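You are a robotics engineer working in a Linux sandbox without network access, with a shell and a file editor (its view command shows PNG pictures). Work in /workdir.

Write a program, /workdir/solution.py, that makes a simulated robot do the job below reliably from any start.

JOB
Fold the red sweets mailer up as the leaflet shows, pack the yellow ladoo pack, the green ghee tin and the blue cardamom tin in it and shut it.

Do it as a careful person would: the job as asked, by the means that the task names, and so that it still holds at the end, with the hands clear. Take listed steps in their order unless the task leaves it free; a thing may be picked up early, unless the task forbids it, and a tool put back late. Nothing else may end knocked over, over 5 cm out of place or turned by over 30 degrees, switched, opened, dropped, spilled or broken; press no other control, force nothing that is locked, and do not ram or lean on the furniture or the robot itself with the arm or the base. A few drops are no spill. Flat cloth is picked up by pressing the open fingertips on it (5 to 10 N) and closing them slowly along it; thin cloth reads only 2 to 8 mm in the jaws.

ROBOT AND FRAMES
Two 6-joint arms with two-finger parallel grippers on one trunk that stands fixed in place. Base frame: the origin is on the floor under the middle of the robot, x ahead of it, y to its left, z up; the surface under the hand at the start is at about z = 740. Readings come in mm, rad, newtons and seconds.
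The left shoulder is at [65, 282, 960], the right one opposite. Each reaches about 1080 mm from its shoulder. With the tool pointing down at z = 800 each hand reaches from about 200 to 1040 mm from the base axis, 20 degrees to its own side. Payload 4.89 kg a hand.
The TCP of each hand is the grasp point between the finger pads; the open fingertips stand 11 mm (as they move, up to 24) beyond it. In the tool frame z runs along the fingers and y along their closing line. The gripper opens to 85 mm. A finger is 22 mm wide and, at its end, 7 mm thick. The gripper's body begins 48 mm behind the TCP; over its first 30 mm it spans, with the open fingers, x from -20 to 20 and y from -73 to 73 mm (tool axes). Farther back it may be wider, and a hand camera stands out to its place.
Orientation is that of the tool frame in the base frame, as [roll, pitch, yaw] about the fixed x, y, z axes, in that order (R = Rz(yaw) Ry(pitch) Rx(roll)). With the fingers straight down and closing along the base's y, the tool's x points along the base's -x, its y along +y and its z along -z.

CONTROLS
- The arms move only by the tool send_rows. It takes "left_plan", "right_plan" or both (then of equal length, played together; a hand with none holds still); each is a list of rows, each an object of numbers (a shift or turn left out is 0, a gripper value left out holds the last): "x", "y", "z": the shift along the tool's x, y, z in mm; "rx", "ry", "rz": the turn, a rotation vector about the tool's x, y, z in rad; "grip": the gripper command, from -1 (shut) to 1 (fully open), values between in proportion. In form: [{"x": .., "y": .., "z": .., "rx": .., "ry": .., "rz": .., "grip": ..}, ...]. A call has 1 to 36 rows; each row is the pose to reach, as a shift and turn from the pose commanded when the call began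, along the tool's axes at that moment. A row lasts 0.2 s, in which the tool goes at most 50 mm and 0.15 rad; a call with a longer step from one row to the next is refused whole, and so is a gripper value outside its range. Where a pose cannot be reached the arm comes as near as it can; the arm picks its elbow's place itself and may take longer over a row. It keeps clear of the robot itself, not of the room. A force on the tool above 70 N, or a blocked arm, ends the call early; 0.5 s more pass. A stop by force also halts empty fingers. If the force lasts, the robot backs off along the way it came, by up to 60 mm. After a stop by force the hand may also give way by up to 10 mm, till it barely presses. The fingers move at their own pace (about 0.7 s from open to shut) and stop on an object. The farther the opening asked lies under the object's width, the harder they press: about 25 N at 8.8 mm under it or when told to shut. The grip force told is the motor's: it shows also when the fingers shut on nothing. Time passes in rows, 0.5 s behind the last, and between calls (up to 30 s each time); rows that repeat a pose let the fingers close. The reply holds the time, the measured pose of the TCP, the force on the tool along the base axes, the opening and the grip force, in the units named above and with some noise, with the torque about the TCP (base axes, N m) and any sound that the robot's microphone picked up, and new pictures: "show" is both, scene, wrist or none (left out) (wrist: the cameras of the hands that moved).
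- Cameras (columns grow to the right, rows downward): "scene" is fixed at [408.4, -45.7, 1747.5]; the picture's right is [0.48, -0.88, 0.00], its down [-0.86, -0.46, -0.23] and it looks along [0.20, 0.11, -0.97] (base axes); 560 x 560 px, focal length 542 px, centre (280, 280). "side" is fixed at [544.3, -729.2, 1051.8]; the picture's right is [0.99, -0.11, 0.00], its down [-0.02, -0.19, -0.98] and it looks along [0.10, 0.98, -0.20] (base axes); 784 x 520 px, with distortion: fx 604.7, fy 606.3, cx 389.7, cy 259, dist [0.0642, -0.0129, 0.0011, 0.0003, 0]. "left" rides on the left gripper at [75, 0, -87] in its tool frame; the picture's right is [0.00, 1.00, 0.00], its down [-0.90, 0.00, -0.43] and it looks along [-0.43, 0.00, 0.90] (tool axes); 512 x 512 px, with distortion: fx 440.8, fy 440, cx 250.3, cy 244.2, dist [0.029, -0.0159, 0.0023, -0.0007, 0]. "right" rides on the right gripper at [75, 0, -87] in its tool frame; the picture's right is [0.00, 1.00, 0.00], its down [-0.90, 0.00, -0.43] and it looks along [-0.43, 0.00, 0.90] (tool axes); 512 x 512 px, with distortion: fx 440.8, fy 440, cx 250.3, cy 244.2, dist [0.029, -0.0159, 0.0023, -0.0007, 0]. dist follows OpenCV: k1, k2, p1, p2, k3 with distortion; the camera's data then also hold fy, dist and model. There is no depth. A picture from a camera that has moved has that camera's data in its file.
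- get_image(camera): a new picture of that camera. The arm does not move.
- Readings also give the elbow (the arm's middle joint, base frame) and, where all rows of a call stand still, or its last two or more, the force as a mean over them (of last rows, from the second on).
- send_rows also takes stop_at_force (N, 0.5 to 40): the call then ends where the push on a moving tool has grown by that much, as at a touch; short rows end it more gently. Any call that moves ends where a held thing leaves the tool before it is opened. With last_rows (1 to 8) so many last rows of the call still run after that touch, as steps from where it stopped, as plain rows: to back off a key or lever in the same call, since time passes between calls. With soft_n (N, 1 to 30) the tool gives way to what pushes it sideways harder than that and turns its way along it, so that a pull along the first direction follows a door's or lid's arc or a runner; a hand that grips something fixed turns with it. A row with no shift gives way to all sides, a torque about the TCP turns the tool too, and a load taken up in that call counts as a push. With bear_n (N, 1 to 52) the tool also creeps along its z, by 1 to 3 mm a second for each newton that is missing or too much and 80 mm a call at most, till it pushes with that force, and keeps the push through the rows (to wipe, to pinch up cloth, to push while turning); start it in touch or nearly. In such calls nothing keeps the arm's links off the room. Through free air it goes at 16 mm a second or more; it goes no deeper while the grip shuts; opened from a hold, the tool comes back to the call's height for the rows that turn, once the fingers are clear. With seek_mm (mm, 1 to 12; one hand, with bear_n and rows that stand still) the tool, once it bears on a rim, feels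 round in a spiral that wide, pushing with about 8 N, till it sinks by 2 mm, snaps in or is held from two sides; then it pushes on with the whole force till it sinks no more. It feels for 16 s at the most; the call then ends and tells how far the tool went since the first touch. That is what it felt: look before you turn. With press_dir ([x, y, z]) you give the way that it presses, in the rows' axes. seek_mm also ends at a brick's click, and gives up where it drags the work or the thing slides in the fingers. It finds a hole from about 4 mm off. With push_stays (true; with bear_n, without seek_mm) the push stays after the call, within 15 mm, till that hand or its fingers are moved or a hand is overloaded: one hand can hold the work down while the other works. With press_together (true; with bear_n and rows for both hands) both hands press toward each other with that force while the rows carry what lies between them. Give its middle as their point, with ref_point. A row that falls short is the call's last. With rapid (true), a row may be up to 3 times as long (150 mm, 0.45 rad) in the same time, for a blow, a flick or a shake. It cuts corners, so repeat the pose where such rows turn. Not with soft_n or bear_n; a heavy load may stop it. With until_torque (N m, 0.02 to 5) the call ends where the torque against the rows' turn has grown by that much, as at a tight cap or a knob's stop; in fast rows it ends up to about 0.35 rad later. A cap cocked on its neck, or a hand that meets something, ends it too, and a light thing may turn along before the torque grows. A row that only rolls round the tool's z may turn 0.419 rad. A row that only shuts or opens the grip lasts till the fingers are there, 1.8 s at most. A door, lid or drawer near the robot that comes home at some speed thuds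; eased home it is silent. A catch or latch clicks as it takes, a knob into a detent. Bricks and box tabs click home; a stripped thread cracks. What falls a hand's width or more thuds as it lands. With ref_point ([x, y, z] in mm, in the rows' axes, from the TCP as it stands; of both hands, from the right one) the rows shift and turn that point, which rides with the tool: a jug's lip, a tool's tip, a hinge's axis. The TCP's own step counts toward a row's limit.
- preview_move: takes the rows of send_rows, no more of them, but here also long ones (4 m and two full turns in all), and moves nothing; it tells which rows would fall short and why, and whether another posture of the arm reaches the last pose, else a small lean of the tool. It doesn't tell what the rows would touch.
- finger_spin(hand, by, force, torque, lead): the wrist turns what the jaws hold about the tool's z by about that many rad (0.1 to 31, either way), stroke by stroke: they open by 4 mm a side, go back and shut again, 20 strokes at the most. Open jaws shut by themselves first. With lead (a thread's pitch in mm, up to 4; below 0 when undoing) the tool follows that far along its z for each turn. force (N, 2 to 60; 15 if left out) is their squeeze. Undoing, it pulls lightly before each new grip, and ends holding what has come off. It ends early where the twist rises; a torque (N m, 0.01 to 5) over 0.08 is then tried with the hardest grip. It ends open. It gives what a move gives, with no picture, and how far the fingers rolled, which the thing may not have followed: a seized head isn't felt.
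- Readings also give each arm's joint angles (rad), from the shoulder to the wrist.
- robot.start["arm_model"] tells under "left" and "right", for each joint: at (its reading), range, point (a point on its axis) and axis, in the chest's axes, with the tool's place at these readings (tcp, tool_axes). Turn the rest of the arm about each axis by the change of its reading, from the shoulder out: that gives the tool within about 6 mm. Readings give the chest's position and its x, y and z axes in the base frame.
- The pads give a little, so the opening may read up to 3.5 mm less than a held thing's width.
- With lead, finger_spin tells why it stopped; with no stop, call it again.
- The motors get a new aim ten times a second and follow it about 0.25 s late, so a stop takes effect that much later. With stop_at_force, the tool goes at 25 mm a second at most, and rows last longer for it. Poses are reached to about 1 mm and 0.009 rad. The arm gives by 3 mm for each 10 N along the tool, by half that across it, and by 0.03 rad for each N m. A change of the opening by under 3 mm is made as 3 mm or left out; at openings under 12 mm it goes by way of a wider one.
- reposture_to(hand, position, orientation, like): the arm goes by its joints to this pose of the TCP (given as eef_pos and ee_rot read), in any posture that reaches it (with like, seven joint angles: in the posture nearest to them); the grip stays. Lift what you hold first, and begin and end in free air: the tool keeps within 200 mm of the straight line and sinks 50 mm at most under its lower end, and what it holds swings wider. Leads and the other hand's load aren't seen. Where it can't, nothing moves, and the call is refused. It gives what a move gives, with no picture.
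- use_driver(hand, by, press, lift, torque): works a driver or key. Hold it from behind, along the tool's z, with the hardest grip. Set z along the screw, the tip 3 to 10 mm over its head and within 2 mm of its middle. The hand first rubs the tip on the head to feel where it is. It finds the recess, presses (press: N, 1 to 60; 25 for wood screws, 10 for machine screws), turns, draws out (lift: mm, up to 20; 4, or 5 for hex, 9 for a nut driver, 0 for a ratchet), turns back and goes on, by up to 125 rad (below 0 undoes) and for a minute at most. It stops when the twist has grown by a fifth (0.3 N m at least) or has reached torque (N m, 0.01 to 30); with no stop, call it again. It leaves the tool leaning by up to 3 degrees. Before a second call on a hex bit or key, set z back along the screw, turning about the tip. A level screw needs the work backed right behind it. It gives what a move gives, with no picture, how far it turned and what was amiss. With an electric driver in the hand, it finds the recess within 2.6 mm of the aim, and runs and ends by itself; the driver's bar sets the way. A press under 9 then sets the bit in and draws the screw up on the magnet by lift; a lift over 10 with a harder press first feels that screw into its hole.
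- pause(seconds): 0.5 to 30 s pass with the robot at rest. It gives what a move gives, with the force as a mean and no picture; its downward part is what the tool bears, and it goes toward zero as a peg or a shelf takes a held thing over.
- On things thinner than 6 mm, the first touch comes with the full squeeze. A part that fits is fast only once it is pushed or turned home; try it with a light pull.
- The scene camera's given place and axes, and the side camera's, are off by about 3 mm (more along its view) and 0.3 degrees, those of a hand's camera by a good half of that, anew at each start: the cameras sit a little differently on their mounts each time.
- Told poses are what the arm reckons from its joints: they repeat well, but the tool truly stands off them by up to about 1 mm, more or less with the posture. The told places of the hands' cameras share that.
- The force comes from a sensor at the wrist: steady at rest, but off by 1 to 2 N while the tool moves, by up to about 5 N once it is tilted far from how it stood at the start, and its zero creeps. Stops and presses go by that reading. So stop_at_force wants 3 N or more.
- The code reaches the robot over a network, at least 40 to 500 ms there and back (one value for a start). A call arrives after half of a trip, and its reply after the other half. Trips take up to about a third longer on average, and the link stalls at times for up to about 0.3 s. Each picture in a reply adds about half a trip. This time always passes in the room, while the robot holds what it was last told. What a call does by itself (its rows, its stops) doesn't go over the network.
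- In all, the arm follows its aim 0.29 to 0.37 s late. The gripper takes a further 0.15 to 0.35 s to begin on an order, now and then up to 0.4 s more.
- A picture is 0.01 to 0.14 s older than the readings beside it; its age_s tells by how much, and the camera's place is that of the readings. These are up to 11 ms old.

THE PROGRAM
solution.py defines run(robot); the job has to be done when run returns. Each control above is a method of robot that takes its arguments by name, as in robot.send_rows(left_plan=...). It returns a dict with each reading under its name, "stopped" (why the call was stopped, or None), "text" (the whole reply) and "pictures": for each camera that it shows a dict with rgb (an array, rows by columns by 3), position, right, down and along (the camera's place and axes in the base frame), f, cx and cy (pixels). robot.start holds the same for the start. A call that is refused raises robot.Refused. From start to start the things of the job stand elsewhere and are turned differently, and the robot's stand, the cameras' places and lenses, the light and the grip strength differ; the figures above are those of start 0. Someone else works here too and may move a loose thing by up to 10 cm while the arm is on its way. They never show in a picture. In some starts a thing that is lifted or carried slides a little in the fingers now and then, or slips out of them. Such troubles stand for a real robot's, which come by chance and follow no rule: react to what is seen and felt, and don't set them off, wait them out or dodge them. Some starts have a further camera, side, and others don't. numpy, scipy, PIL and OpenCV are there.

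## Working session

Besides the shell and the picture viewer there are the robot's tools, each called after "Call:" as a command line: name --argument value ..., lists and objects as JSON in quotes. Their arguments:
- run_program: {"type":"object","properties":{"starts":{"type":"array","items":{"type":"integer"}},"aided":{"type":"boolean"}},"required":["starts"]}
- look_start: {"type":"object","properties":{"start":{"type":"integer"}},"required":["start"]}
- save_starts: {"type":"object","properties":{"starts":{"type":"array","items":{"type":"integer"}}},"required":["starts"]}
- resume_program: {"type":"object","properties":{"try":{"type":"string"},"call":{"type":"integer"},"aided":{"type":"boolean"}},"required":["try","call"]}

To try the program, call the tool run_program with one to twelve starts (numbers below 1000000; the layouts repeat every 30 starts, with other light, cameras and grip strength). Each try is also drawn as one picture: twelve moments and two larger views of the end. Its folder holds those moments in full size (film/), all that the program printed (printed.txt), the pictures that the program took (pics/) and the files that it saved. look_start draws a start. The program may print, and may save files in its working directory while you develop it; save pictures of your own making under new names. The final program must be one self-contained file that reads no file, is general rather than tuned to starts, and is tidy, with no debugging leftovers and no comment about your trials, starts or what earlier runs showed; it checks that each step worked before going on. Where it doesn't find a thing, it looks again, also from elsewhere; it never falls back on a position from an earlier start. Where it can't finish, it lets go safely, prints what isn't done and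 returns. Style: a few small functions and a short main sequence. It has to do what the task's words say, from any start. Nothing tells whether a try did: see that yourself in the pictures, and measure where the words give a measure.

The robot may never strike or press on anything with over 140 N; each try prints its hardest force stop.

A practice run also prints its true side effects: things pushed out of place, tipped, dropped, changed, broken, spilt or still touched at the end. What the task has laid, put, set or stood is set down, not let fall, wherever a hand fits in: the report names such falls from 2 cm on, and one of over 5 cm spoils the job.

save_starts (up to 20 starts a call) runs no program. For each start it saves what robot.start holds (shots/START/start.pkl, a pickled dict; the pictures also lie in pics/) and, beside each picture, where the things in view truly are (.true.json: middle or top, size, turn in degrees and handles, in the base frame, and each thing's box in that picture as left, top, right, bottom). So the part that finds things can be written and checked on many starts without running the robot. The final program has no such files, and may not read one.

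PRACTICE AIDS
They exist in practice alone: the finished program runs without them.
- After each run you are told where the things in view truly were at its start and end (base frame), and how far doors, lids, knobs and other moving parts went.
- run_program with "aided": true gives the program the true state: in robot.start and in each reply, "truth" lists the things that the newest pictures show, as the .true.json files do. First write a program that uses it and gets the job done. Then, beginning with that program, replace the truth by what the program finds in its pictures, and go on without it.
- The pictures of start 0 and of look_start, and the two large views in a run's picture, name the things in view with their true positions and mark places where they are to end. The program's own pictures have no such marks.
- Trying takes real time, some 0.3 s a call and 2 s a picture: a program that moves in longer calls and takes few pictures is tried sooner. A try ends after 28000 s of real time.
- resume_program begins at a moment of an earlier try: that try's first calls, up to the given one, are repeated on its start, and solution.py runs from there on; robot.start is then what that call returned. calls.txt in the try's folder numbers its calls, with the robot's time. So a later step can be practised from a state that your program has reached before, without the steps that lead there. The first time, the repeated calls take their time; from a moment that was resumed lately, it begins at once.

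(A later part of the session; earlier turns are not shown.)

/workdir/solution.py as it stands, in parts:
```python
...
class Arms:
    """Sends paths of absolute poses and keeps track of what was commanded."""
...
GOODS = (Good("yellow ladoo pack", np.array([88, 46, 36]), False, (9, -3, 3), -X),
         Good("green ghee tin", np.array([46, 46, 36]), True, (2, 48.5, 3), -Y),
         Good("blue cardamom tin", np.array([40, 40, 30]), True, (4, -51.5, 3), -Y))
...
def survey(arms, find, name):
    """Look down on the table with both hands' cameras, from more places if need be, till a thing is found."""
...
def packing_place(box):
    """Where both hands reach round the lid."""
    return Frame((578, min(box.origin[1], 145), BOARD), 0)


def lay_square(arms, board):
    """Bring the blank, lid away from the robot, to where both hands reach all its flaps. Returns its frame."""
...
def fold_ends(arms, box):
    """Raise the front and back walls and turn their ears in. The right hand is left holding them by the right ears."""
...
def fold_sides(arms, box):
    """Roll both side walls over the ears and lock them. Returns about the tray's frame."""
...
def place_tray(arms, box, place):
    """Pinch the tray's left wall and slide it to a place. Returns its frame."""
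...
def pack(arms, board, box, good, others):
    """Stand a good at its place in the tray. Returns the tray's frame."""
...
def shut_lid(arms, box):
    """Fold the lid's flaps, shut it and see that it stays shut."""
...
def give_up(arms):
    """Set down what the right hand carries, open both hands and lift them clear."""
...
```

```bash
cd /workdir; cat src/e_pack.py src/f_lid.py; cat dev/m5.py dev/own.py dev/t3.py dev/dbg.py mk.sh mkres.py
```

```text
# ---------------------------------------------------------------- moving the goods

# In the mailer's frame, with margins: what the blank covers as it slides, where the right hand works on it, and the tray.
SWEPT = np.array([(x, s * y, 0) for s in HAND for x, y in ((-150, 165), (-75, 255), (75, 255), (235, 165), (325, 95))[::s]])
WORK_ZONE = np.array([(-215, 300, 0), (-215, -60, 0), (-175, -175, 0), (-70, -235, 0), (-40, -325, 0), (40, -325, 0),
                      (70, -250, 0), (125, -250, 0), (135, -195, 0), (330, -195, 0), (330, 300, 0)])
TRAY_ZONE = np.array([(-130, 300, 0), (-130, -150, 0), (0, -185, 0), (170, -185, 0), (170, 300, 0)])


def spot_goods(arms, board, goods, first=0):
    """Look down on the board's right end, from more places if need be, till some goods are seen. Returns their places by name."""
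    spots = {}
    for x, y in np.roll([(0, -350), (60, -250), (-40, -480), (-80, -250)], -first, axis=0):
        arms.hop({RIGHT: overhead(RIGHT, board.world((x, y, 0)), 500)}, wait=2)
        view = arms.look(RIGHT)
        spots = {good.name: seen[1][:2] for good in goods if (seen := silhouette(view, board, good))} | spots
        if len(spots) == len(goods):
            return spots
    raise GiveUp("the " + " and the ".join(good.name for good in goods if good.name not in spots) + " can't be seen")


def locate(arms, board, good):
    """Measure how a good stands or lies, by two close views."""
    for attempt in tries(f"the {good.name} can't be made out", 4):
        spot, views = spot_goods(arms, board, [good], attempt)[good.name], []
        for camera in (-X, -Y):
            arms.hop({RIGHT: Pose(np.array([*spot, BOARD + 110]), tool_axes(camera), OPEN)}, 110, wait=2)
            views.append(arms.look(RIGHT))
        keep(good, views)
        if seen := fit_good(views, board, good, spot):
            return seen


def holds(arms, width):
    return -4 < arms.pose(RIGHT).gap - width < 4


def take(arms, good, seen):
    """Grip a good by its top. Returns where its base is in the hand, and the hand's lean against it; None if it was missed."""
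    up, (_, width, height) = seen.axes[:, 2], seen.size
    tilt, toward = np.degrees(np.arccos(min(up[2], 1))), unit(up * (1, 1, 0) + 1e-6 * Y)
    camera = -toward if good.round else turn(np.cross(toward, Z), tilt) @ seen.axes[:, 0]
    axes = tool_axes(camera * (-1 if camera[0] > 0 and tilt < 60 else 1), toward, min(tilt, 60))
    middle = fingertip(width) - (height / 2 - 17 + 7 * (tilt > 60)) * Z
    above = Pose(seen.middle - axes @ (middle + 40 * Z), axes, width + 16)
    arms.hop({RIGHT: above}, 110)
    if not arms.touch(RIGHT, 40 * axes[:, 2], 5, step=5):
        arms.move({RIGHT: [arms.aim[RIGHT]._replace(gap=width - 5)]}, wait=3)
        log("gap", arms.pose(RIGHT).gap)
        if holds(arms, width):
            lean = turn(Y, min(0, 60 - tilt))
            return middle + lean.T @ Z * height / 2, lean
        arms.move({RIGHT: [arms.aim[RIGHT]._replace(gap=width + 16)]}, wait=3)
    arms.travel({RIGHT: [above]})
    return None


def put(arms, good, held, frame, place):
    """Stand the held good on a place of a frame, by touch, and open the jaws. False if it was lost on the way."""
    (base, lean), grip = held, arms.aim[RIGHT].gap
    down = frame.pose(place, tool_axes(good.camera) @ lean, grip, base)
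    arms.hop({RIGHT: shifted(down, 55 * Z)})
    tell("over")
    if not holds(arms, grip + 5):
        return False
    arms.move({RIGHT: [shifted(down, 20 * Z)]}, wait=1)
    arms.touch(RIGHT, -28 * Z, 3, step=3)
    log("down", arms.pose(RIGHT).p - down.p, arms.force(RIGHT))
    let_go(arms, RIGHT, grip + 12, 40)
    tell("put")
    return True


def clearance(spot, zones):
    return min(-cv2.pointPolygonTest(zone[:, :2].astype("f4"), tuple(map(float, spot)), True) for zone in zones)


def radius(good):
    return good.size[0] / 2 if good.round else np.hypot(*good.size[:2]) / 2


def park(arms, board, good, others, zones):
    """Stand a good on the nearest place of the board that is clear of the others and of some zones."""
    spots = spot_goods(arms, board, others)

    def cost(place):
        spot = board.world(place)[:2]
        room = min([clearance(spot, zones) - 8] + [np.linalg.norm(spot - spots[g.name]) - radius(g) - 35 for g in others])
        return np.linalg.norm(spot - seen.middle[:2]) + 100 * max(0, radius(good) - room, np.linalg.norm(spot - SHOULDER[RIGHT]) - 860)

    half = BOARD_HALF - good.size[:2] / 2 - 12
    places = [np.array([x, y, 0]) for x in np.linspace(-half[0], half[0], 37) for y in np.linspace(-half[1], 0, 31)]
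    for _ in tries(f"the {good.name} can't be moved aside", 4):
        seen = locate(arms, board, good)
        if (held := take(arms, good, seen)) and put(arms, good, held, board, min(places, key=cost)):
            return


def make_room(arms, board, zones):
    """Move the goods out of some zones."""
    spots = spot_goods(arms, board, GOODS)
    for good in GOODS:
        log("room", clearance(spots[good.name], zones) - radius(good))
        if clearance(spots[good.name], zones) < radius(good):
            park(arms, board, good, [g for g in GOODS if g is not good], zones)


def place_tray(arms, box, place):
    """Pinch the tray's left wall and slide it to a place. Returns its frame."""
    at = lambda frame, gap: frame.pose((-10, 89.7, 52), tool_axes(), gap)
    for _ in tries("the tray can't be slid", 4):
        box, _ = sight(arms, box, LEFT, SIDE_FACE)
        if np.linalg.norm(box.origin - place.origin) < 12 and abs(wrap(box.yaw - place.yaw)) < 6:
            return box
        arms.hop({LEFT: at(box, 30)})
        if pinch(arms, {LEFT: at(box, 7)}):
            box = place
            arms.move({LEFT: [at(box, 7)]}, wait=2)
            tell("slid")
            let_go(arms, LEFT, 30, 30)


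def is_packed(arms, box, good):
    """Look down into the tray: the good has to hide the red floor at its place."""
    arms.hop({RIGHT: overhead(RIGHT, box.world(-15 * X), 320)}, wait=2)
    view = arms.look(RIGHT)
    keep(box, [view])
    top = np.column_stack([AROUND * good.size[:2] / 3, np.full(len(AROUND), good.size[2])]) + good.place
    log("covered", view.at(view.red, box.world(top), outside=1).mean() * 100)
    return view.at(view.red, box.world(top), outside=1).mean() < 0.7


def fetch_from_under_lid(arms, board, box, good, others):
    """If a good lies where the lid is in the hand's way, slide the tray off it and move it clear. Returns the tray's frame."""
    spot, zones = spot_goods(arms, board, [good])[good.name], [box.world(TRAY_ZONE)]
    if clearance(spot, zones) > radius(good) - 8 or box.local((*spot, BOARD))[1] > -90:
        return box
    aside = place_tray(arms, box, Frame(box.world(130 * Y), box.yaw))
    park(arms, board, good, others, zones)
    return place_tray(arms, aside, box)


def pack(arms, board, box, good, others):
    """Stand a good at its place in the tray. Returns the tray's frame."""
    for attempt in tries(f"the {good.name} is not packed", 6):
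        box = fetch_from_under_lid(arms, board, box, good, others)
        seen = locate(arms, board, good)
        if seen.axes[2, 2] < cos(8 + 6 * attempt):
            park(arms, board, good, others, [box.world(TRAY_ZONE)])
        elif held := take(arms, good, seen):
            past_wing = box.pose((-15, -215, CLEAR), tool_axes(good.camera), arms.aim[RIGHT].gap, np.zeros(3))
            arms.hop({RIGHT: past_wing}, wait=0)
            box, _ = sight(arms, box, LEFT, SIDE_FACE)
            if holds(arms, seen.size[1]):
                put(arms, good, held, box, good.place)
                if is_packed(arms, box, good):
                    return box


# ---------------------------------------------------------------- shutting the lid

def on_lid(lid, point):
    """A point given for the upright lid (X outward, Z from its crease), with the lid turned forward by an angle."""
    return np.array([59.5, 0, 64.5]) + turn(Y, -lid) @ point


def at_wing(box, side, wing=0, lid=0, gap=0.0, off=0):
    """The hand at the outer corner of a wing, or a distance off it."""
    ray = turn(Z, side * wing) @ (side * Y)
    axes = turn(Y, -lid) @ tool_axes(ray, ray, 22)
    return box.pose(on_lid(lid, side * 82 * Y + 42 * ray + 73 * Z) - off * axes[:, 2], axes, gap)


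def take_wings(arms, box, lid=-18):
    """Pinch both wings of the lid, which leans back, and set it upright by them. Returns the tray's frame."""
    def astride(side, off):
        return shifted(at_wing(box, side, gap=70, off=off), -box.R @ X * 82 * sin(lid))

    for _ in tries("the fingers miss the lid's wings"):
        box, _ = sight(arms, box, LEFT, SIDE_FACE)
        arms.travel({s: [shifted(astride(s, 50), box.R @ Y * s * 50), astride(s, 50)] for s in HAND}, wait=0)
        arms.move({s: [astride(s, 0)] + [at_wing(box, s, gap=16)] * 3 for s in HAND}, step=12, wait=1)
        if pinch(arms, {s: at_wing(box, s) for s in HAND}):
            return box


def leave_wing(arms, box, side, wing, lid):
    arms.move({side: [at_wing(box, side, wing, lid, 14)]}, wait=3)
    off = at_wing(box, side, wing, lid, 14, 32)
    arms.travel({side: [off, off, shifted(off, box.R @ Y * side * 75)]}, step=25, wait=0)


def crease_tuck(arms, box):
    """Pinch the tuck flap and turn it forward about its crease. The lid is let come a little forward with it."""
    def at(tuck, lid, gap=0.0, height=35):
        spot = on_lid(lid, 114.6 * Z + turn(Y, -tuck) @ (15 * Y + height * Z))
        return box.pose(spot, turn(Y, -lid - tuck) @ tool_axes(Y), gap)

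    for _ in tries("the fingers miss the tuck flap"):
        box, _ = sight(arms, box, LEFT, SIDE_FACE)
        above = at(0, -20, 80, 75)
        arms.hop({LEFT: above}, above.p[2] - BOARD, wait=0)
        arms.move({LEFT: [at(0, -20, 80)]}, step=20, wait=1)
        if pinch(arms, {LEFT: at(0, -20)}):
            break
    arms.move({LEFT: [at(a, np.interp(a, (0, 16, 98), (-20, -14, -13))) for a in range(8, 99, 6)]}, step=15, wait=2)
    tell("104")
    back = [at(a, np.interp(a, (48, 98), (-17, -13))) for a in range(88, 47, -8)]
    arms.move({LEFT: back + [at(48, -17, 30)] * 4 + [at(48, -17, 30, 85)]}, step=15)
    tell("off")


def sink_wings(arms, box):
    """Roll both pinched wings in, and lower the lid by them till they are inside the side walls."""
    arms.move({s: [at_wing(box, s, a) for a in range(8, 97, 8)] for s in HAND}, wait=2)
    tell("rolled")
    arms.move({s: [at_wing(box, s, 96, a) for a in range(6, 43, 6)] for s in HAND}, wait=2)
    tell("sunk")


def tuck_in(arms, box):
    """Take the lid over from the wings, steer the tuck flap behind the front wall and press the lid home."""
    def astride(lid, tuck, gap=None):
        top = on_lid(lid, np.array([1.5, -20, 86]))
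        chord = top - on_lid(lid, 114.6 * Z + turn(Y, -tuck) @ np.array([1.5, -20, 30]))
        lean, gap = (0, gap) if gap else (np.degrees(np.arctan2(chord[2], chord[0])), np.linalg.norm(chord))
        axes = tool_axes(-Y, -X, lean)
        return box.pose(top, axes, gap, fingertip(gap, np.sign(axes[0, 1])))

    def backstop(x, y, z):
        return box.pose((x, y, z), tool_axes(Y, X + Y, 30))

    leave_wing(arms, box, RIGHT, 96, 42)
    tell("R off")
    arms.hop({RIGHT: shifted(astride(42, 50), 15 * Z)}, 200, wait=0)
    arms.move({RIGHT: [astride(42, 50)]}, wait=1)
    tell("R on top")
    leave_wing(arms, box, LEFT, 96, 42)
    tell("L off")
    arms.move({RIGHT: [astride(48, 54), astride(54, 60)]})
    arms.travel({LEFT: [backstop(90, 190, 110), backstop(85, 20, 45)]}, step=30, wait=0)
    arms.move({LEFT: [backstop(70, 10, 45)]}, wait=1)
    tell("backstop")
    arms.move({RIGHT: [astride(54, a) for a in range(66, 127, 6)]}, wait=2)
    tell("114")
    arms.move({RIGHT: [astride(a, 126) for a in (58, 62, 66, 70)]}, wait=2)
    tell("70")
    arms.move({RIGHT: [astride(70, 90), astride(72, 60), astride(74, 0, 62)]}, wait=1)
    tell("open")
    arms.move({RIGHT: [astride(a, 0, 62) for a in (78, 82, 86)]}, step=5, wait=1)
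    tell("86")
    arms.bear(RIGHT, -Z, 12, wait=8)
    tell("home")
    retire(arms, box, LEFT, RIGHT)


def is_shut(arms, box):
    """Look across the top of the box: nothing red may stand over its front."""
    arms.travel({LEFT: [box.pose((-20, 190, 75), tool_axes(Y, Y, 35), OPEN)]}, wait=2)
    view = arms.look(LEFT)
    keep(box, [view])
    retire(arms, box, LEFT)
    return view.at(view.red, box.world([(x, 0, 84) for x in range(-50, 0, 5)]), outside=1).mean() < 0.15


def shut_lid(arms, box):
    """Fold the lid's flaps, shut it and see that it stays shut."""
    retire(arms, box, RIGHT)
    crease_tuck(arms, box)
    box = take_wings(arms, box)
    sink_wings(arms, box)
    tuck_in(arms, box)
    for attempt in tries("the lid doesn't stay shut"):
        box, _ = sight(arms, box, LEFT, SIDE_FACE)
        if is_shut(arms, box):
            return
        arms.hop({RIGHT: box.pose((-35, -20, 110), tool_axes(-Y))})
        arms.bear(RIGHT, -Z, 12 + 5 * attempt, wait=20)
        retire(arms, box, RIGHT)


def give_up(arms):
    """Set down what the right hand carries, open both hands and lift them clear."""
    for side in HAND:
        try:
            if arms.pose(side).gap > 30 and arms.reply[f"{HAND[side]}_grasp_force"] > 8:
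                arms.touch(side, (TABLE + 25 - arms.pose(side).p[2]) * Z, step=5)
            let_go(arms, side, min(OPEN, arms.pose(side).gap + 14), 30)
            arms.travel({side: [shifted(arms.aim[side], 100 * Z)]})
        except (GiveUp, arms.robot.Refused) as why:
            print(f"The {HAND[side]} hand is not clear: {why}.")


RESUME = None


def run(robot):
    arms, board, box = restore(robot, *RESUME[1:]) if RESUME else (begin(robot), None, None)
    names = ['start', 'square', 'ends', 'sides', 'placed', 'packed']
    at = names.index(RESUME[0]) if RESUME else 0
    try:
        if at < 1:
            board = survey(arms, find_board, "board")
            box = lay_square(arms, board); ckpt('square', arms, board, box)
        if at < 2:
            box = fold_ends(arms, box); ckpt('ends', arms, board, box)
        if at < 3:
            box = fold_sides(arms, box); ckpt('sides', arms, board, box)
        if at < 4:
            box = place_tray(arms, box, packing_place(box)); ckpt('placed', arms, board, box)
        if at < 5:
            for k, good in enumerate(GOODS):
                box = pack(arms, board, box, good, GOODS[k + 1:])
            ckpt('packed', arms, board, box)
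        shut_lid(arms, box)
        tell('end', ('scene', 'left', 'right')); out('DONE')
    except GiveUp as why:
        print("not done:", why); tell('gave up'); out('GAVE UP', why)
        give_up(arms)
    finally:
        dump()
DBG['own'] = True


def run(robot):
    arms, board, box = restore(robot, *RESUME[1:])
    try:
        aside = place_tray(arms, box, Frame(box.world(130 * Y), box.yaw))
        held = take(arms, GOODS[1], locate(arms, board, GOODS[1])); put(arms, GOODS[1], held, box, (85, -135, 0))
        seen = locate(arms, board, GOODS[0]); base, lean = take(arms, GOODS[0], seen)
        down = Frame(seen.middle, 0).pose((0, 0, 0), tool_axes(-X, -Y, 62), 41, base - 18 * Z)
        arms.hop({RIGHT: shifted(down, 25 * Z)}); arms.touch(RIGHT, -30 * Z, 3, step=3); let_go(arms, RIGHT, 80, 40)
        arms.hop({RIGHT: overhead(RIGHT, board.world((0, -350, 0)), 500)})
        box = place_tray(arms, aside, box); out('SET UP')
        for k, good in enumerate(GOODS):
            box = pack(arms, board, box, good, GOODS[k + 1:])
        shut_lid(arms, box); out('DONE')
    except GiveUp as why:
        print(why)
    finally:
        dump()


# ---- debug
import os
import pickle
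DBG = {}; CAMS = ('scene',); KEPT = []
def out(*a):
    if DBG.get('print'): return print(*a)
    with open('log.txt', 'a') as f: print(*a, file=f)
def keep(what, views):
    KEPT.append(dict(n=DBG['arms'].robot.n, what=what.name if hasattr(what, 'name') else (what.origin, what.yaw), pics=[v.picture for v in views], mount=views[0].mount.copy(), truth=DBG.get('last')))
def compare(box):
    m = (DBG.get('last') or {}).get('M')
    out('   [%d] Frame((%.1f,%.1f,752),%.2f)' % (DBG['arms'].robot.n, *box.origin[:2], box.yaw), 'error' if m else '', *(np.round([*(box.origin[:2] - m['centre'][:2]), wrap(box.yaw - m['yaw'] - 90)], 1) if m else ()))
def dump():
    out('mounts', {s: np.round(m, 2).tolist() for s, m in DBG['arms'].mount.items()})
    pickle.dump(KEPT, open('kept.pkl', 'wb'))
def log(*a):
    out('  ', *[np.round(x, 1).tolist() if isinstance(x, (np.ndarray, float, np.floating)) else x for x in a])
def truth(r):
    return {t['name'].replace('red sweets mailer', 'M').strip(): t for t in r.get('truth', [])}
class Spy:
    def __init__(s, robot): s.r = robot; s.n = 0; s.start = robot.start; s.Refused = getattr(robot, 'Refused', Exception)
    def __getattr__(s, name):
        f = getattr(s.r, name)
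        def g(**k):
            r = f(**k); s.n += 1
            if name == 'get_image':
                DBG['last'] = truth(r)
                if DBG.get('own') and (line := angles(DBG['last'])): out(f'   [{s.n}] sees', line)
            if name == 'get_image' and 'click' in r.get('text', '') and k['camera'] == 'scene': DBG['arms'].clicks += r['text'].count('click'); out('   clicks in picture')
            extra = [l for l in r.get('text', '').split('\n') if l and not l.startswith(('t:', 'left_', 'right_', 'chest', 'left joints', 'right joints', 'truth', 'stops so far'))]
            if extra and name != 'get_image' and not DBG.get('quiet') and not (len(extra) == 1 and 'as much as was asked' in extra[0]): out(f'   msg[{s.n}]:', ' | '.join(extra)[:260])
            return r
        return g
def angles(T):
    ang = ' '.join(f"{''.join(w[0] for w in n.split()[1:]) if n != 'M lid' else 'lid'}={t['now']:.{DBG.get('digits', 0)}f}" for n, t in sorted(T.items()) if 'now' in t and abs(t['now']) > 1.5)
    if DBG.get('only'): ang = ' '.join(a for a in ang.split() if a.split('=')[0] in DBG['only'])
    m = T.get('M', {})
    if m:
        b = Frame((*m['centre'][:2], 752), m['yaw'] + 90)
        inside = [(g.name.split()[1][0], np.round(b.local(T[g.name]['centre'])[:2]).astype(int).tolist()) for g in GOODS if g.name in T]
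        inside = ''.join(f'{n}{p}' for n, p in inside if abs(p[1]) < 90 and abs(p[0]) < 60)
        if inside: ang = ' '.join(a for a in ang.split() if a.split('=')[0] in ('lid', 'tf', 'llw', 'rlw')) + ' ' + inside
        ang = f"M{[int(v) for v in m.get('centre', [])]} y{m.get('yaw')} t{m.get('tilt')} {ang}"
    return ang.replace(', ', ',')
def tell(label, cams=None):
    arms = DBG['arms']
    if DBG.get('quiet'): return out(f'[{arms.robot.n}] {label}')
    T = {}
    if not DBG.get('own'):
        for c in cams or CAMS: T.update(truth(arms.robot.get_image(camera=c)))
    DBG['T'] = T
    hs = ' '.join(f"{HAND[h][0].upper()}{np.round(arms.force(h), 0).astype(int).tolist()}" for h in HAND).replace(', ', ',')
    out(f"[{arms.robot.n}] {label}: {angles(T)} | {hs}")
def begin(robot, first=0):
    arms = Arms(Spy(robot)); arms.robot.n = first; DBG['arms'] = arms; return arms
def true_box(cams=None):
    if 'box' in DBG: return DBG['box']
    tell('box', cams); m = DBG['M'] = DBG['T'].get('M') or DBG['M']; return Frame((*m['centre'][:2], 752), m['yaw'] + 90)
def ckpt(name, arms, board, box):
    out('CKPT', name, arms.robot.n, repr(dict(t=arms.reply['t'], mount={s: np.round(m, 2).tolist() for s, m in arms.mount.items()}, **{k: (np.round(f.origin, 1).tolist(), round(float(f.yaw), 2)) for k, f in (('board', board), ('box', box)) if f})))
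def restore(robot, n, state):
    arms = begin(robot, n); arms.mount = {s: np.array(m) for s, m in state['mount'].items()}
    return arms, Frame(*state['board']), Frame(*state['box'])
#!/bin/bash
cat src/*.py dev/dbg.py "$@" > solution.py; python3 -m py_compile solution.py; date
"""mkres.py RUN CKPT main.py [more.py] : build solution.py to resume at a checkpoint"""
import sys,subprocess
run,name=sys.argv[1:3]
l=[x for x in open(f'runs/{run}/log.txt') if x.startswith(f'CKPT {name} ')][-1].split(' ',3)
open('dev/_res.py','w').write(f'RESUME = ({name!r}, {l[2]}, {l[3].strip()})\n')
subprocess.run(['./mk.sh',*sys.argv[3:],'dev/_res.py']); print('resume',run,'call',l[2],l[3][:12])
```

Call:
resume_program --try "060_start70" --call 231 --aided true

```text
start 70: the program ran to its end; ended at 865 s after 196 calls; force stops 0; side effects: none; picture: runs/065_start70/film.png
truly, at the start (base frame, mm): red sweets mailer middle [550.0, 220.0, 753.0], turned -129.0 degrees; yellow ladoo pack middle [688.0, -159.0, 770.0], turned -96.0 degrees; red sweets mailer inside top [553.0, 217.0, 755.0], turned -129.0 degrees; green ghee tin middle [567.0, -224.0, 770.0], turned -115.0 degrees; blue cardamom tin middle [575.0, -147.0, 767.0], turned 56.0 degrees; red sweets mailer right outer wall middle [471.0, 123.0, 753.0], turned to 0.0 degrees (shut 90.0, open 0.0); red sweets mailer front wall middle [480.0, 277.0, 753.0], turned to 0.0 degrees (shut 90.0, open 0.0); red sweets mailer back wall middle [620.0, 163.0, 753.0], turned to -0.0 degrees (shut 90.0, open 0.0); red sweets mailer right front ear middle [408.0, 186.0, 753.0], turned to -0.0 degrees (shut 90.0, open 0.0); red sweets mailer right back ear middle [546.0, 73.0, 753.0], turned to 0.0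 degrees (shut 90.0, open 0.0); red sweets mailer right wall top middle [449.0, 96.0, 753.0], turned to -0.0 degrees (shut 90.0, open 0.0); pale packing board middle [580.0, 73.0, 746.0], turned -92.0 degrees; red sweets mailer left outer wall middle [629.0, 317.0, 753.0], turned to 0.0 degrees (shut 90.0, open 0.0); red sweets mailer right inner wall middle [428.0, 69.0, 753.0], turned to -0.0 degrees (shut 90.0, open 0.0); red sweets mailer left front ear middle [554.0, 366.0, 753.0], turned to -0.0 degrees (shut 90.0, open 0.0); red sweets mailer left back ear middle [692.0, 254.0, 753.0], turned to 0.0 degrees (shut 90.0, open 0.0)
truly, at the end (base frame, mm): red sweets mailer middle [601.0, 146.0, 753.0], turned -89.0 degrees; yellow ladoo pack middle [604.0, 143.0, 778.0], turned -179.0 degrees; red sweets mailer inside top [605.0, 146.0, 755.0], turned -89.0 degrees; green ghee tin middle [593.0, 195.0, 773.0], turned -114.0 degrees; blue cardamom tin middle [594.0, 94.0, 770.0], turned 115.0 degrees; red sweets mailer right wall top middle [603.0, 55.0, 816.0], turned to 92.4 degrees (shut 90.0, open 0.0); red sweets mailer left wall top middle [599.0, 236.0, 817.0], turned to 88.8 degrees (shut 90.0, open 0.0); red sweets mailer right outer wall middle [603.0, 52.0, 785.0], turned to 89.6 degrees (shut 90.0, open 0.0); red sweets mailer right lid wing middle [604.0, 63.0, 791.0], turned to 89.0 degrees (shut 90.0, open 0.0); red sweets mailer right inner wall middle [603.0, 59.0, 785.0], turned to 86.9 degrees (shut 90.0, open 0.0); red sweets mailer right front ear middle [570.0, 55.0, 784.0], turned to 89.5 degrees (shut 90.0, open 0.0); red sweets mailer left outer wall middle [599.0, 239.0, 785.0], turned to 89.6 degrees (shut 90.0, open 0.0); red sweets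 mailer right back ear middle [635.0, 56.0, 783.0], turned to 89.5 degrees (shut 90.0, open 0.0); red sweets mailer left lid wing middle [600.0, 228.0, 791.0], turned to 89.0 degrees (shut 90.0, open 0.0); red sweets mailer left inner wall middle [599.0, 232.0, 786.0], turned to 90.6 degrees (shut 90.0, open 0.0); red sweets mailer left front ear middle [566.0, 235.0, 784.0], turned to 89.5 degrees (shut 90.0, open 0.0)
truly, parts that move: red sweets mailer right outer wall turns from 90 (shut) to 0 (open) degrees: 0 at the start, 0 to 90.4 on the way, 89.6 at the end; red sweets mailer front wall turns from 90 (shut) to 0 (open) degrees: 0 at the start, 0 to 137.2 on the way, 89.3 at the end; red sweets mailer back wall turns from 90 (shut) to 0 (open) degrees: -0 at the start, -0 to 92.3 on the way, 91.1 at the end; red sweets mailer right front ear turns from 90 (shut) to 0 (open) degrees: -0 at the start, -4.8 to 172 on the way, 89.5 at the end; red sweets mailer right back ear turns from 90 (shut) to 0 (open) degrees: 0 at the start, 0 to 171 on the way, 89.5 at the end; red sweets mailer right wall top turns from 90 (shut) to 0 (open) degrees: -0 at the start, -0 to 96.9 on the way, 92.4 at the end; red sweets mailer left outer wall turns from 90 (shut) to 0 (open) degrees: 0 at the start, 0 to 90.4 on the way, 89.6 at the end; red sweets mailer right inner wall turns from 90 (shut) to 0 (open) degrees: -0 at the start, -0 to 106.1 on the way, 86.9 at the end
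```

```bash
cd /workdir; cat runs/065_start70/log.txt | cut -c1-220; cat runs/065_start70/printed.txt | head
```

```text
   [234] sees M[577,144,753] y-90.0 t0 lbe=90 lfe=90 liw=87 low=90 lwt=92 rfe=90 riw=87 row=90 rwt=92
   fit 100.0 [38.0, 38.0]
   [234] Frame((577.4,145.0,752),0.31) error 0.4 1.0 0.3
   gap 9.6
[236] pinched:  | L[-1,1,-1] R[0,0,0]
[237] slid:  | L[0,0,-1] R[0,0,0]
   [242] sees M[577,275,753] y-90.0 t0 bw=89 fw=90 lbe=90 lfe=90 liw=88 low=90 lwt=91 lid=-22
   fit 100.0 [38.0, 38.0]
   [242] Frame((577.4,275.8,752),0.83) error 0.4 0.8 0.8
   [244] sees M[577,275,753] y-90.0 t0 bw=89 fw=90 lbe=90 lfe=90 liw=88 low=90 lwt=91 lid=-22 rwt=92
   [246] sees M[577,275,753] y-90.0 t0 bw=89 fw=90 lbe=90 lfe=90 liw=88 low=90 lwt=91 lid=-22
   [248] sees M[577,275,753] y-90.0 t0 bw=89 fw=90 lbe=90 lfe=90 liw=88 low=90 lwt=91 lid=-22
   good 10.9 [568.0, -224.2, 770.0] 0.0 [46, 46, 36]
   gap 45.0
[252] over:  | L[0,0,-1] R[0,0,-1]
   down [0.6, 0.1, 0.8] [0.1, 0.0, 1.1]
[256] put:  | L[0,0,-1] R[0,0,0]
   [258] sees M[577,275,753] y-90.0 t0 bw=89 fw=90 lbe=90 lfe=90 liw=88 low=90 lwt=91 lid=-22 rwt=92
   [260] sees M[577,275,753] y-90.0 t0 bw=89 fw=90 lbe=90 lfe=90 liw=88 low=90 lwt=91 lid=-22
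   [262] sees M[577,275,753] y-90.0 t0 bw=89 fw=90 lbe=90 lfe=90 liw=88 low=90 lwt=91 lid=-22
   good 13.3 [689.4, -159.7, 770.0] 0.0 [88, 46, 36]
   gap 45.0
   [273] sees M[577,275,753] y-90.0 t0 bw=89 fw=90 lbe=90 lfe=90 liw=88 low=90 lwt=91 lid=-22 rwt=92
   fit 100.0 [38.0, 38.0]
   [273] Frame((577.4,275.2,752),0.52) error 0.4 0.2 0.5
   gap 9.6
[275] pinched:  | L[0,0,-1] R[-1,0,-1]
[276] slid:  | L[0,0,-1] R[-1,0,-1]
   [281] sees M[578,145,753] y-89.0 t0 bw=89 fw=90 lbe=90 lfe=90 liw=89 low=90 lwt=90 lid=-22 rwt=92
   fit 100.0 [38.0, 38.0]
   [281] Frame((578.8,145.7,752),0.67) error 0.8 0.7 -0.3
SET UP
   [283] sees M[578,145,753] y-89.0 t0 bw=89 fw=90 lbe=90 lfe=90 liw=89 low=90 lwt=90 lid=-22 rwt=92
   [285] sees M[578,145,753] y-89.0 t0 bw=89 fw=90 lbe=90 lfe=90 liw=89 low=90 lwt=90 lid=-22 rwt=92
   [287] sees M[578,145,753] y-89.0 t0 lbe=90 lfe=90 liw=89 low=90 lwt=90 lid=-22 rbe=90 rwt=92
   [289] sees M[578,145,753] y-89.0 t0 lbe=90 lfe=90 liw=89 low=90 lwt=90 lid=-22 rbe=90 rwt=92
   good 23.5 [691.1, -177.7, 769.5] 7.0 [88, 36, 46]
   gap 35.3
   [296] sees M[578,145,753] y-89.0 t0 liw=89 low=90 lwt=90 rbe=90 rfe=90 riw=87 row=90 rwt=92
   fit 100.0 [38.0, 38.0]
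   [296] Frame((578.6,145.8,752),0.62) error 0.6 0.8 -0.4
[297] over:  | L[0,0,0] R[0,0,0]
   down [0.8, -0.6, -4.3] [0.3, 0.2, 0.9]
[301] put:  | L[0,0,0] R[0,0,0]
   [303] sees M[578,145,753] y-89.0 t0 lid=-22 l[8,-3]
   covered 14.3
   [305] sees M[578,145,753] y-89.0 t0 lid=-22 l[8,-3]
   [307] sees M[578,145,753] y-89.0 t0 lid=-22 l[8,-3]
   [310] sees M[578,145,753] y-89.0 t0 lid=-22 l[8,-3]
   fit 100.0 [38.0, 38.0]
   [310] Frame((579.3,145.6,752),0.95) error 1.3 0.6 -0.1
   gap 9.6
[312] pinched:  | L[0,1,0] R[-1,-1,-1]
[313] slid:  | L[0,-1,2] R[-1,-1,-1]
   [318] sees M[576,275,753] y-89.0 t0 lid=-22 l[8,-2]
   fit 100.0 [38.0, 38.0]
   [318] Frame((577.2,276.2,752),1.22) error 1.2 1.2 0.2
   [320] sees M[576,275,753] y-89.0 t0 lid=-22 l[8,-2]
   [322] sees M[576,275,753] y-89.0 t0 lid=-22 l[8,-2]
   [324] sees M[576,275,753] y-89.0 t0 lid=-22 l[8,-2]
   [326] sees M[576,275,753] y-89.0 t0  l[8,-2]
   [328] sees M[576,275,753] y-89.0 t0  l[8,-2]
   good 10.0 [664.8, 11.1, 770.0] 0.0 [46, 46, 36]
   gap 45.3
[332] over:  | L[0,0,-1] R[0,0,0]
   down [1.1, 0.0, -0.4] [0.5, 0.1, 1.1]
[336] put:  | L[0,0,-1] R[0,0,0]
   [339] sees M[576,275,753] y-89.0 t0 lid=-22 l[8,-2]
   fit 100.0 [38.0, 38.0]
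   [339] Frame((577.1,276.5,752),1.18) error 1.1 1.5 0.2
   gap 9.6
[341] pinched:  | L[0,0,0] R[0,0,0]
[342] slid:  | L[0,1,-1] R[0,0,0]
   [347] sees M[578,145,753] y-89.0 t0  l[8,-2]
   fit 100.0 [38.0, 38.0]
   [347] Frame((578.1,146.4,752),0.65) error 0.1 1.4 -0.4
   [349] sees M[578,145,753] y-89.0 t0 lid=-22 l[8,-2]
   [351] sees M[578,145,753] y-89.0 t0  l[8,-2]
   [353] sees M[578,145,753] y-89.0 t0  l[8,-2]
   good 10.7 [660.8, -72.1, 770.0] 0.0 [46, 46, 36]
   gap 45.0
   [360] sees M[578,145,753] y-89.0 t0  l[8,-2]
   fit 100.0 [38.0, 38.0]
   [360] Frame((578.9,146.6,752),1.23) error 0.9 1.6 0.2
[361] over:  | L[0,0,0] R[0,0,0]
   down [0.1, -0.1, 0.2] [0.1, 0.0, 1.5]
[365] put:  | L[0,0,-1] R[0,0,0]
   [367] sees M[578,146,753] y-89.0 t0 lid=-22 l[8,-3]g[2,50]
   covered 0.0
   [369] sees M[578,146,753] y-89.0 t0 lid=-22 l[8,-3]g[2,50]
   [371] sees M[578,146,753] y-89.0 t0 lid=-22 l[8,-3]g[2,50]
   [373] sees M[578,146,753] y-89.0 t0 lid=-22 l[8,-3]g[2,50]
   [375] sees M[578,146,753] y-89.0 t0 lid=-22 l[8,-3]g[2,50]
   good 4.8 [492.4, -205.0, 767.0] 0.0 [40, 40, 30]
   gap 39.1
   [382] sees M[578,146,753] y-89.0 t0  l[8,-3]g[2,50]
   fit 100.0 [38.0, 38.0]
   [382] Frame((578.6,146.5,752),0.66) error 0.6 0.5 -0.3
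[383] over:  | L[0,0,-1] R[0,0,0]
   down [-0.4, -0.5, 0.2] [0.2, -0.2, 1.0]
[387] put:  | L[0,0,0] R[0,0,0]
   [389] sees M[578,146,753] y-89.0 t0 lid=-22 l[8,-3]g[2,50]c[3,-51]
   covered 0.0
   [393] sees M[578,146,753] y-89.0 t0  l[8,-3]g[2,50]c[3,-51]
   fit 100.0 [38.0, 38.0]
   [393] Frame((578.8,146.4,752),0.81) error 0.8 0.4 -0.2
   gap 3.1
[396] pinched:  | L[0,0,1] R[0,0,0]
[397] 104:  | L[-1,2,-5] R[0,0,0]
[398] off:  | L[0,1,-3] R[0,0,0]
   [401] sees M[599,145,753] y-89.0 t0  l[3,-2]g[-3,50]c[-3,-50]
   fit 100.0 [38.0, 38.0]
   [401] Frame((599.6,146.5,752),0.47) error 0.6 1.5 -0.5
   gap 2.8 2.8
[404] pinched:  | L[0,1,-1] R[-1,0,0]
[405] rolled:  | L[0,2,1] R[-1,-3,0]
[406] sunk:  | L[-2,4,-6] R[0,-1,1]
[408] R off:  | L[-1,3,-6] R[-3,0,-3]
[410] R on top:  | L[-1,3,-6] R[1,0,2]
[412] L off:  | L[-1,2,-6] R[0,-1,2]
[415] backstop:  | L[0,0,-1] R[-1,0,2]
   msg[416]: stopped in row 13 (right hand): the held thing left the tool; the commanded pose is now the measured one
[416] 114:  | L[4,0,-1] R[-6,-1,2]
[417] 70:  | L[3,0,-1] R[-4,1,1]
[418] open:  | L[0,-1,-1] R[0,0,3]
[419] 86:  | L[0,-1,-1] R[0,-1,4]
[420] home:  | L[0,-1,-1] R[0,-1,6]
   [424] sees M[601,146,753] y-89.0 t0 llw=89 rlw=89 l[3,-3]g[-7,49]c[-8,-52]
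   fit 100.0 [38.0, 38.0]
   [424] Frame((602.1,146.6,752),1.31) error 1.1 0.6 0.3
   [426] sees M[601,146,753] y-89.0 t0 llw=89 lid=91 rlw=89 l[3,-3]g[-7,49]c[-8,-52]
DONE
mounts {1: [2.12, -0.11, -5.53, 1.52, 1.56, -0.11], -1: [-0.09, 2.22, -3.66, -2.04, 0.23, 0.51]}
```

View /workdir/runs/065_start70/film.png

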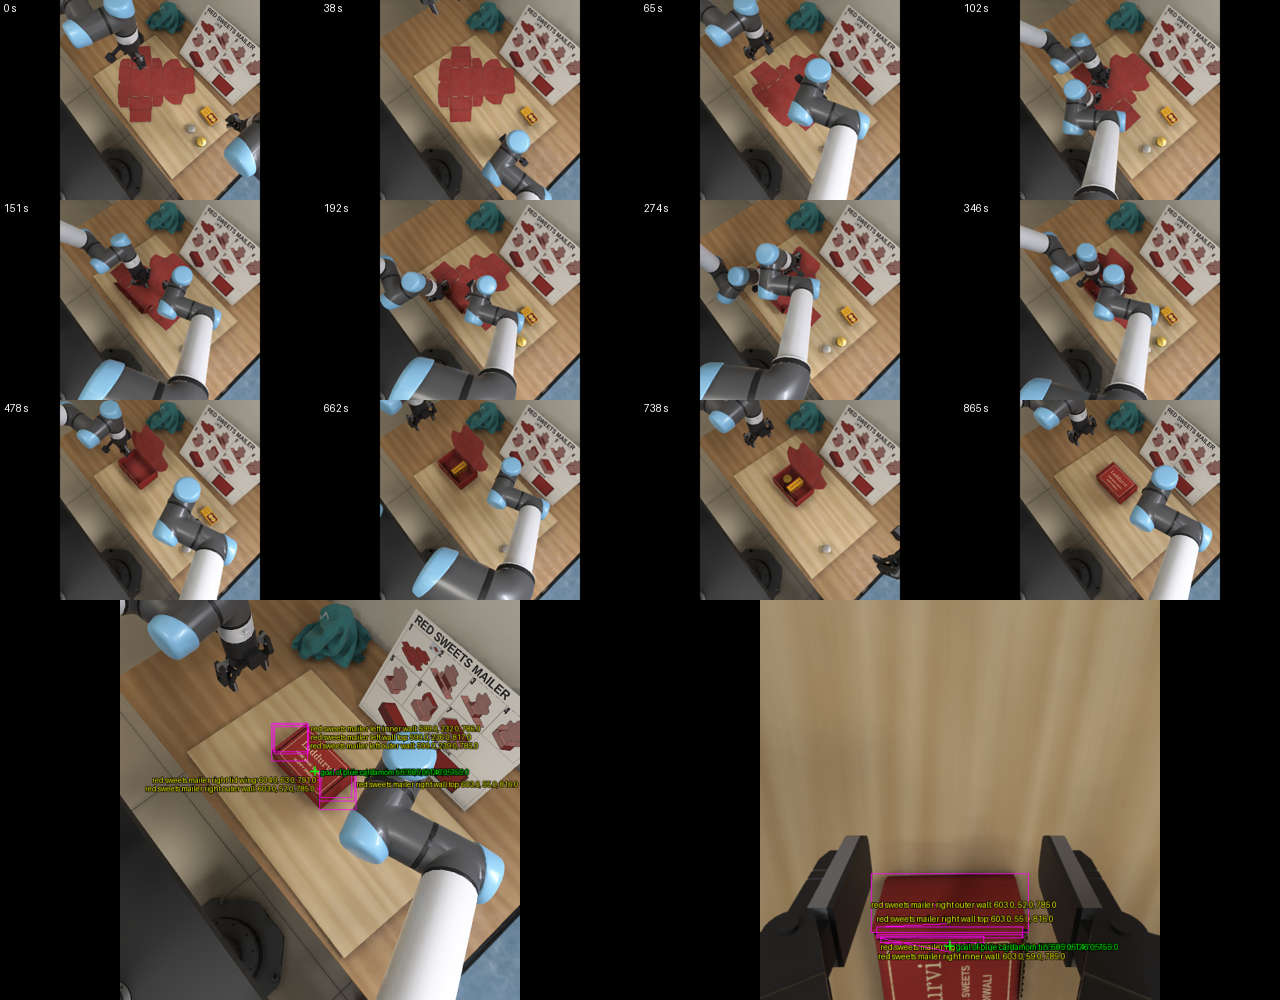

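```bash
cd /workdir; mkdir -p dev/src_v6 && cp src/*.py dev/src_v6/
cat > dev/main.py <<'E'


def run(robot):
    arms = Arms(robot)
    try:
        board = survey(arms, find_board, "board")
        box = lay_square(arms, board)
        box = fold_ends(arms, box)
        box = fold_sides(arms, box)
        box = place_tray(arms, box, packing_place(box))
        for k, good in enumerate(GOODS):
            box = pack(arms, board, box, good, GOODS[k + 1:])
        shut_lid(arms, box)
    except (GiveUp, robot.Refused) as why:
        print(f"The mailer is not packed and shut: {why}.")
        give_up(arms)
E
cat > final.py <<'E'
"""Build the clean solution.py: src/*.py without the debug lines, and dev/main.py."""
import glob, re, py_compile, subprocess
text = ''.join(open(f).read() for f in sorted(glob.glob('src/*.py')) + ['dev/main.py'])
lines = [l for l in text.split('\n') if not re.match(r'\s*(log|tell|keep|compare|out)\(', l)]
open('solution.py', 'w').write('\n'.join(lines))
py_compile.compile('solution.py', doraise=True)
print(len(lines), 'lines'); subprocess.run('python3 -m pyflakes solution.py; date', shell=True)
E
python3 final.py; grep -n "log(\|tell(\|keep(\|compare(" solution.py; awk 'length>130' solution.py | wc -l; cat runs/060_start70/calls.txt | sed -n 1,12p | cut -c1-250; ls runs/060_start70
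```

```text
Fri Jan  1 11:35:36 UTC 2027
1043 lines
218:        r, g, b = np.log(cv2.GaussianBlur(picture["rgb"].astype("f4"), (0, 0), 0.8) + 3).transpose(2, 0, 1)
6
1 4.0 s send_rows
2 4.1 s get_image
3 4.2 s get_image
4 6.2 s send_rows
5 6.3 s get_image
6 6.4 s get_image
7 9.2 s send_rows
8 9.3 s get_image
9 11.1 s send_rows
10 11.2 s get_image
11 13.0 s send_rows
12 13.1 s get_image
calls.txt
film
film.png
kept.pkl
log.txt
pics
printed.txt
solution.py
python3.13: No module named pyflakes
```

```bash
cd /workdir; cat > dev/lint.py <<'E'
import ast, builtins
src = open('solution.py').read(); tree = ast.parse(src)
loads = {n.id for n in ast.walk(tree) if isinstance(n, ast.Name) and isinstance(n.ctx, ast.Load)} | {n.attr for n in ast.walk(tree) if isinstance(n, ast.Attribute) and isinstance(n.ctx, ast.Load)}
top = set()
for n in tree.body:
    if isinstance(n, (ast.FunctionDef, ast.ClassDef)): top.add(n.name)
    elif isinstance(n, ast.Assign): top |= {m.id for t in n.targets for m in ast.walk(t) if isinstance(m, ast.Name)}
    elif isinstance(n, (ast.Import, ast.ImportFrom)): top |= {a.asname or a.name for a in n.names}
print('unused top:', top - loads - {'run'})
def visit(f, outer):
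    st = {m.id for m in ast.walk(f) if isinstance(m, ast.Name) and isinstance(m.ctx, ast.Store)}
    args = {a.arg for m in ast.walk(f) if isinstance(m, ast.arguments) for a in m.args + m.kwonlyargs + [x for x in (m.vararg, m.kwarg) if x]}
    fns = {m.name for m in ast.walk(f) if isinstance(m, (ast.FunctionDef, ast.ExceptHandler)) and m is not f and m.name}
    ld = {m.id for m in ast.walk(f) if isinstance(m, ast.Name) and isinstance(m.ctx, ast.Load)}
    if un := (st | args | fns) - ld - {'_', 'self'}: print(f.name, 'unused', un)
    if un := ld - st - args - fns - top - set(dir(builtins)): print(f.name, 'UNDEFINED', un)
for n in tree.body:
    if isinstance(n, ast.FunctionDef): visit(n, top)
    if isinstance(n, ast.ClassDef):
        for m in n.body:
            if isinstance(m, ast.FunctionDef):
                visit(m, top)
                if m.name not in loads and not m.name.startswith('__'): print('unused method', m.name)
E
sed -i "s#python3 -m pyflakes solution.py#python3 dev/lint.py#" final.py; python3 final.py
```

```text
unused top: set()
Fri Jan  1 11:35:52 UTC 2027
1043 lines
```

```bash
cd /workdir; ./mk.sh dev/m5.py dev/own.py
```

```text
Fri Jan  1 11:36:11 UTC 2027
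```

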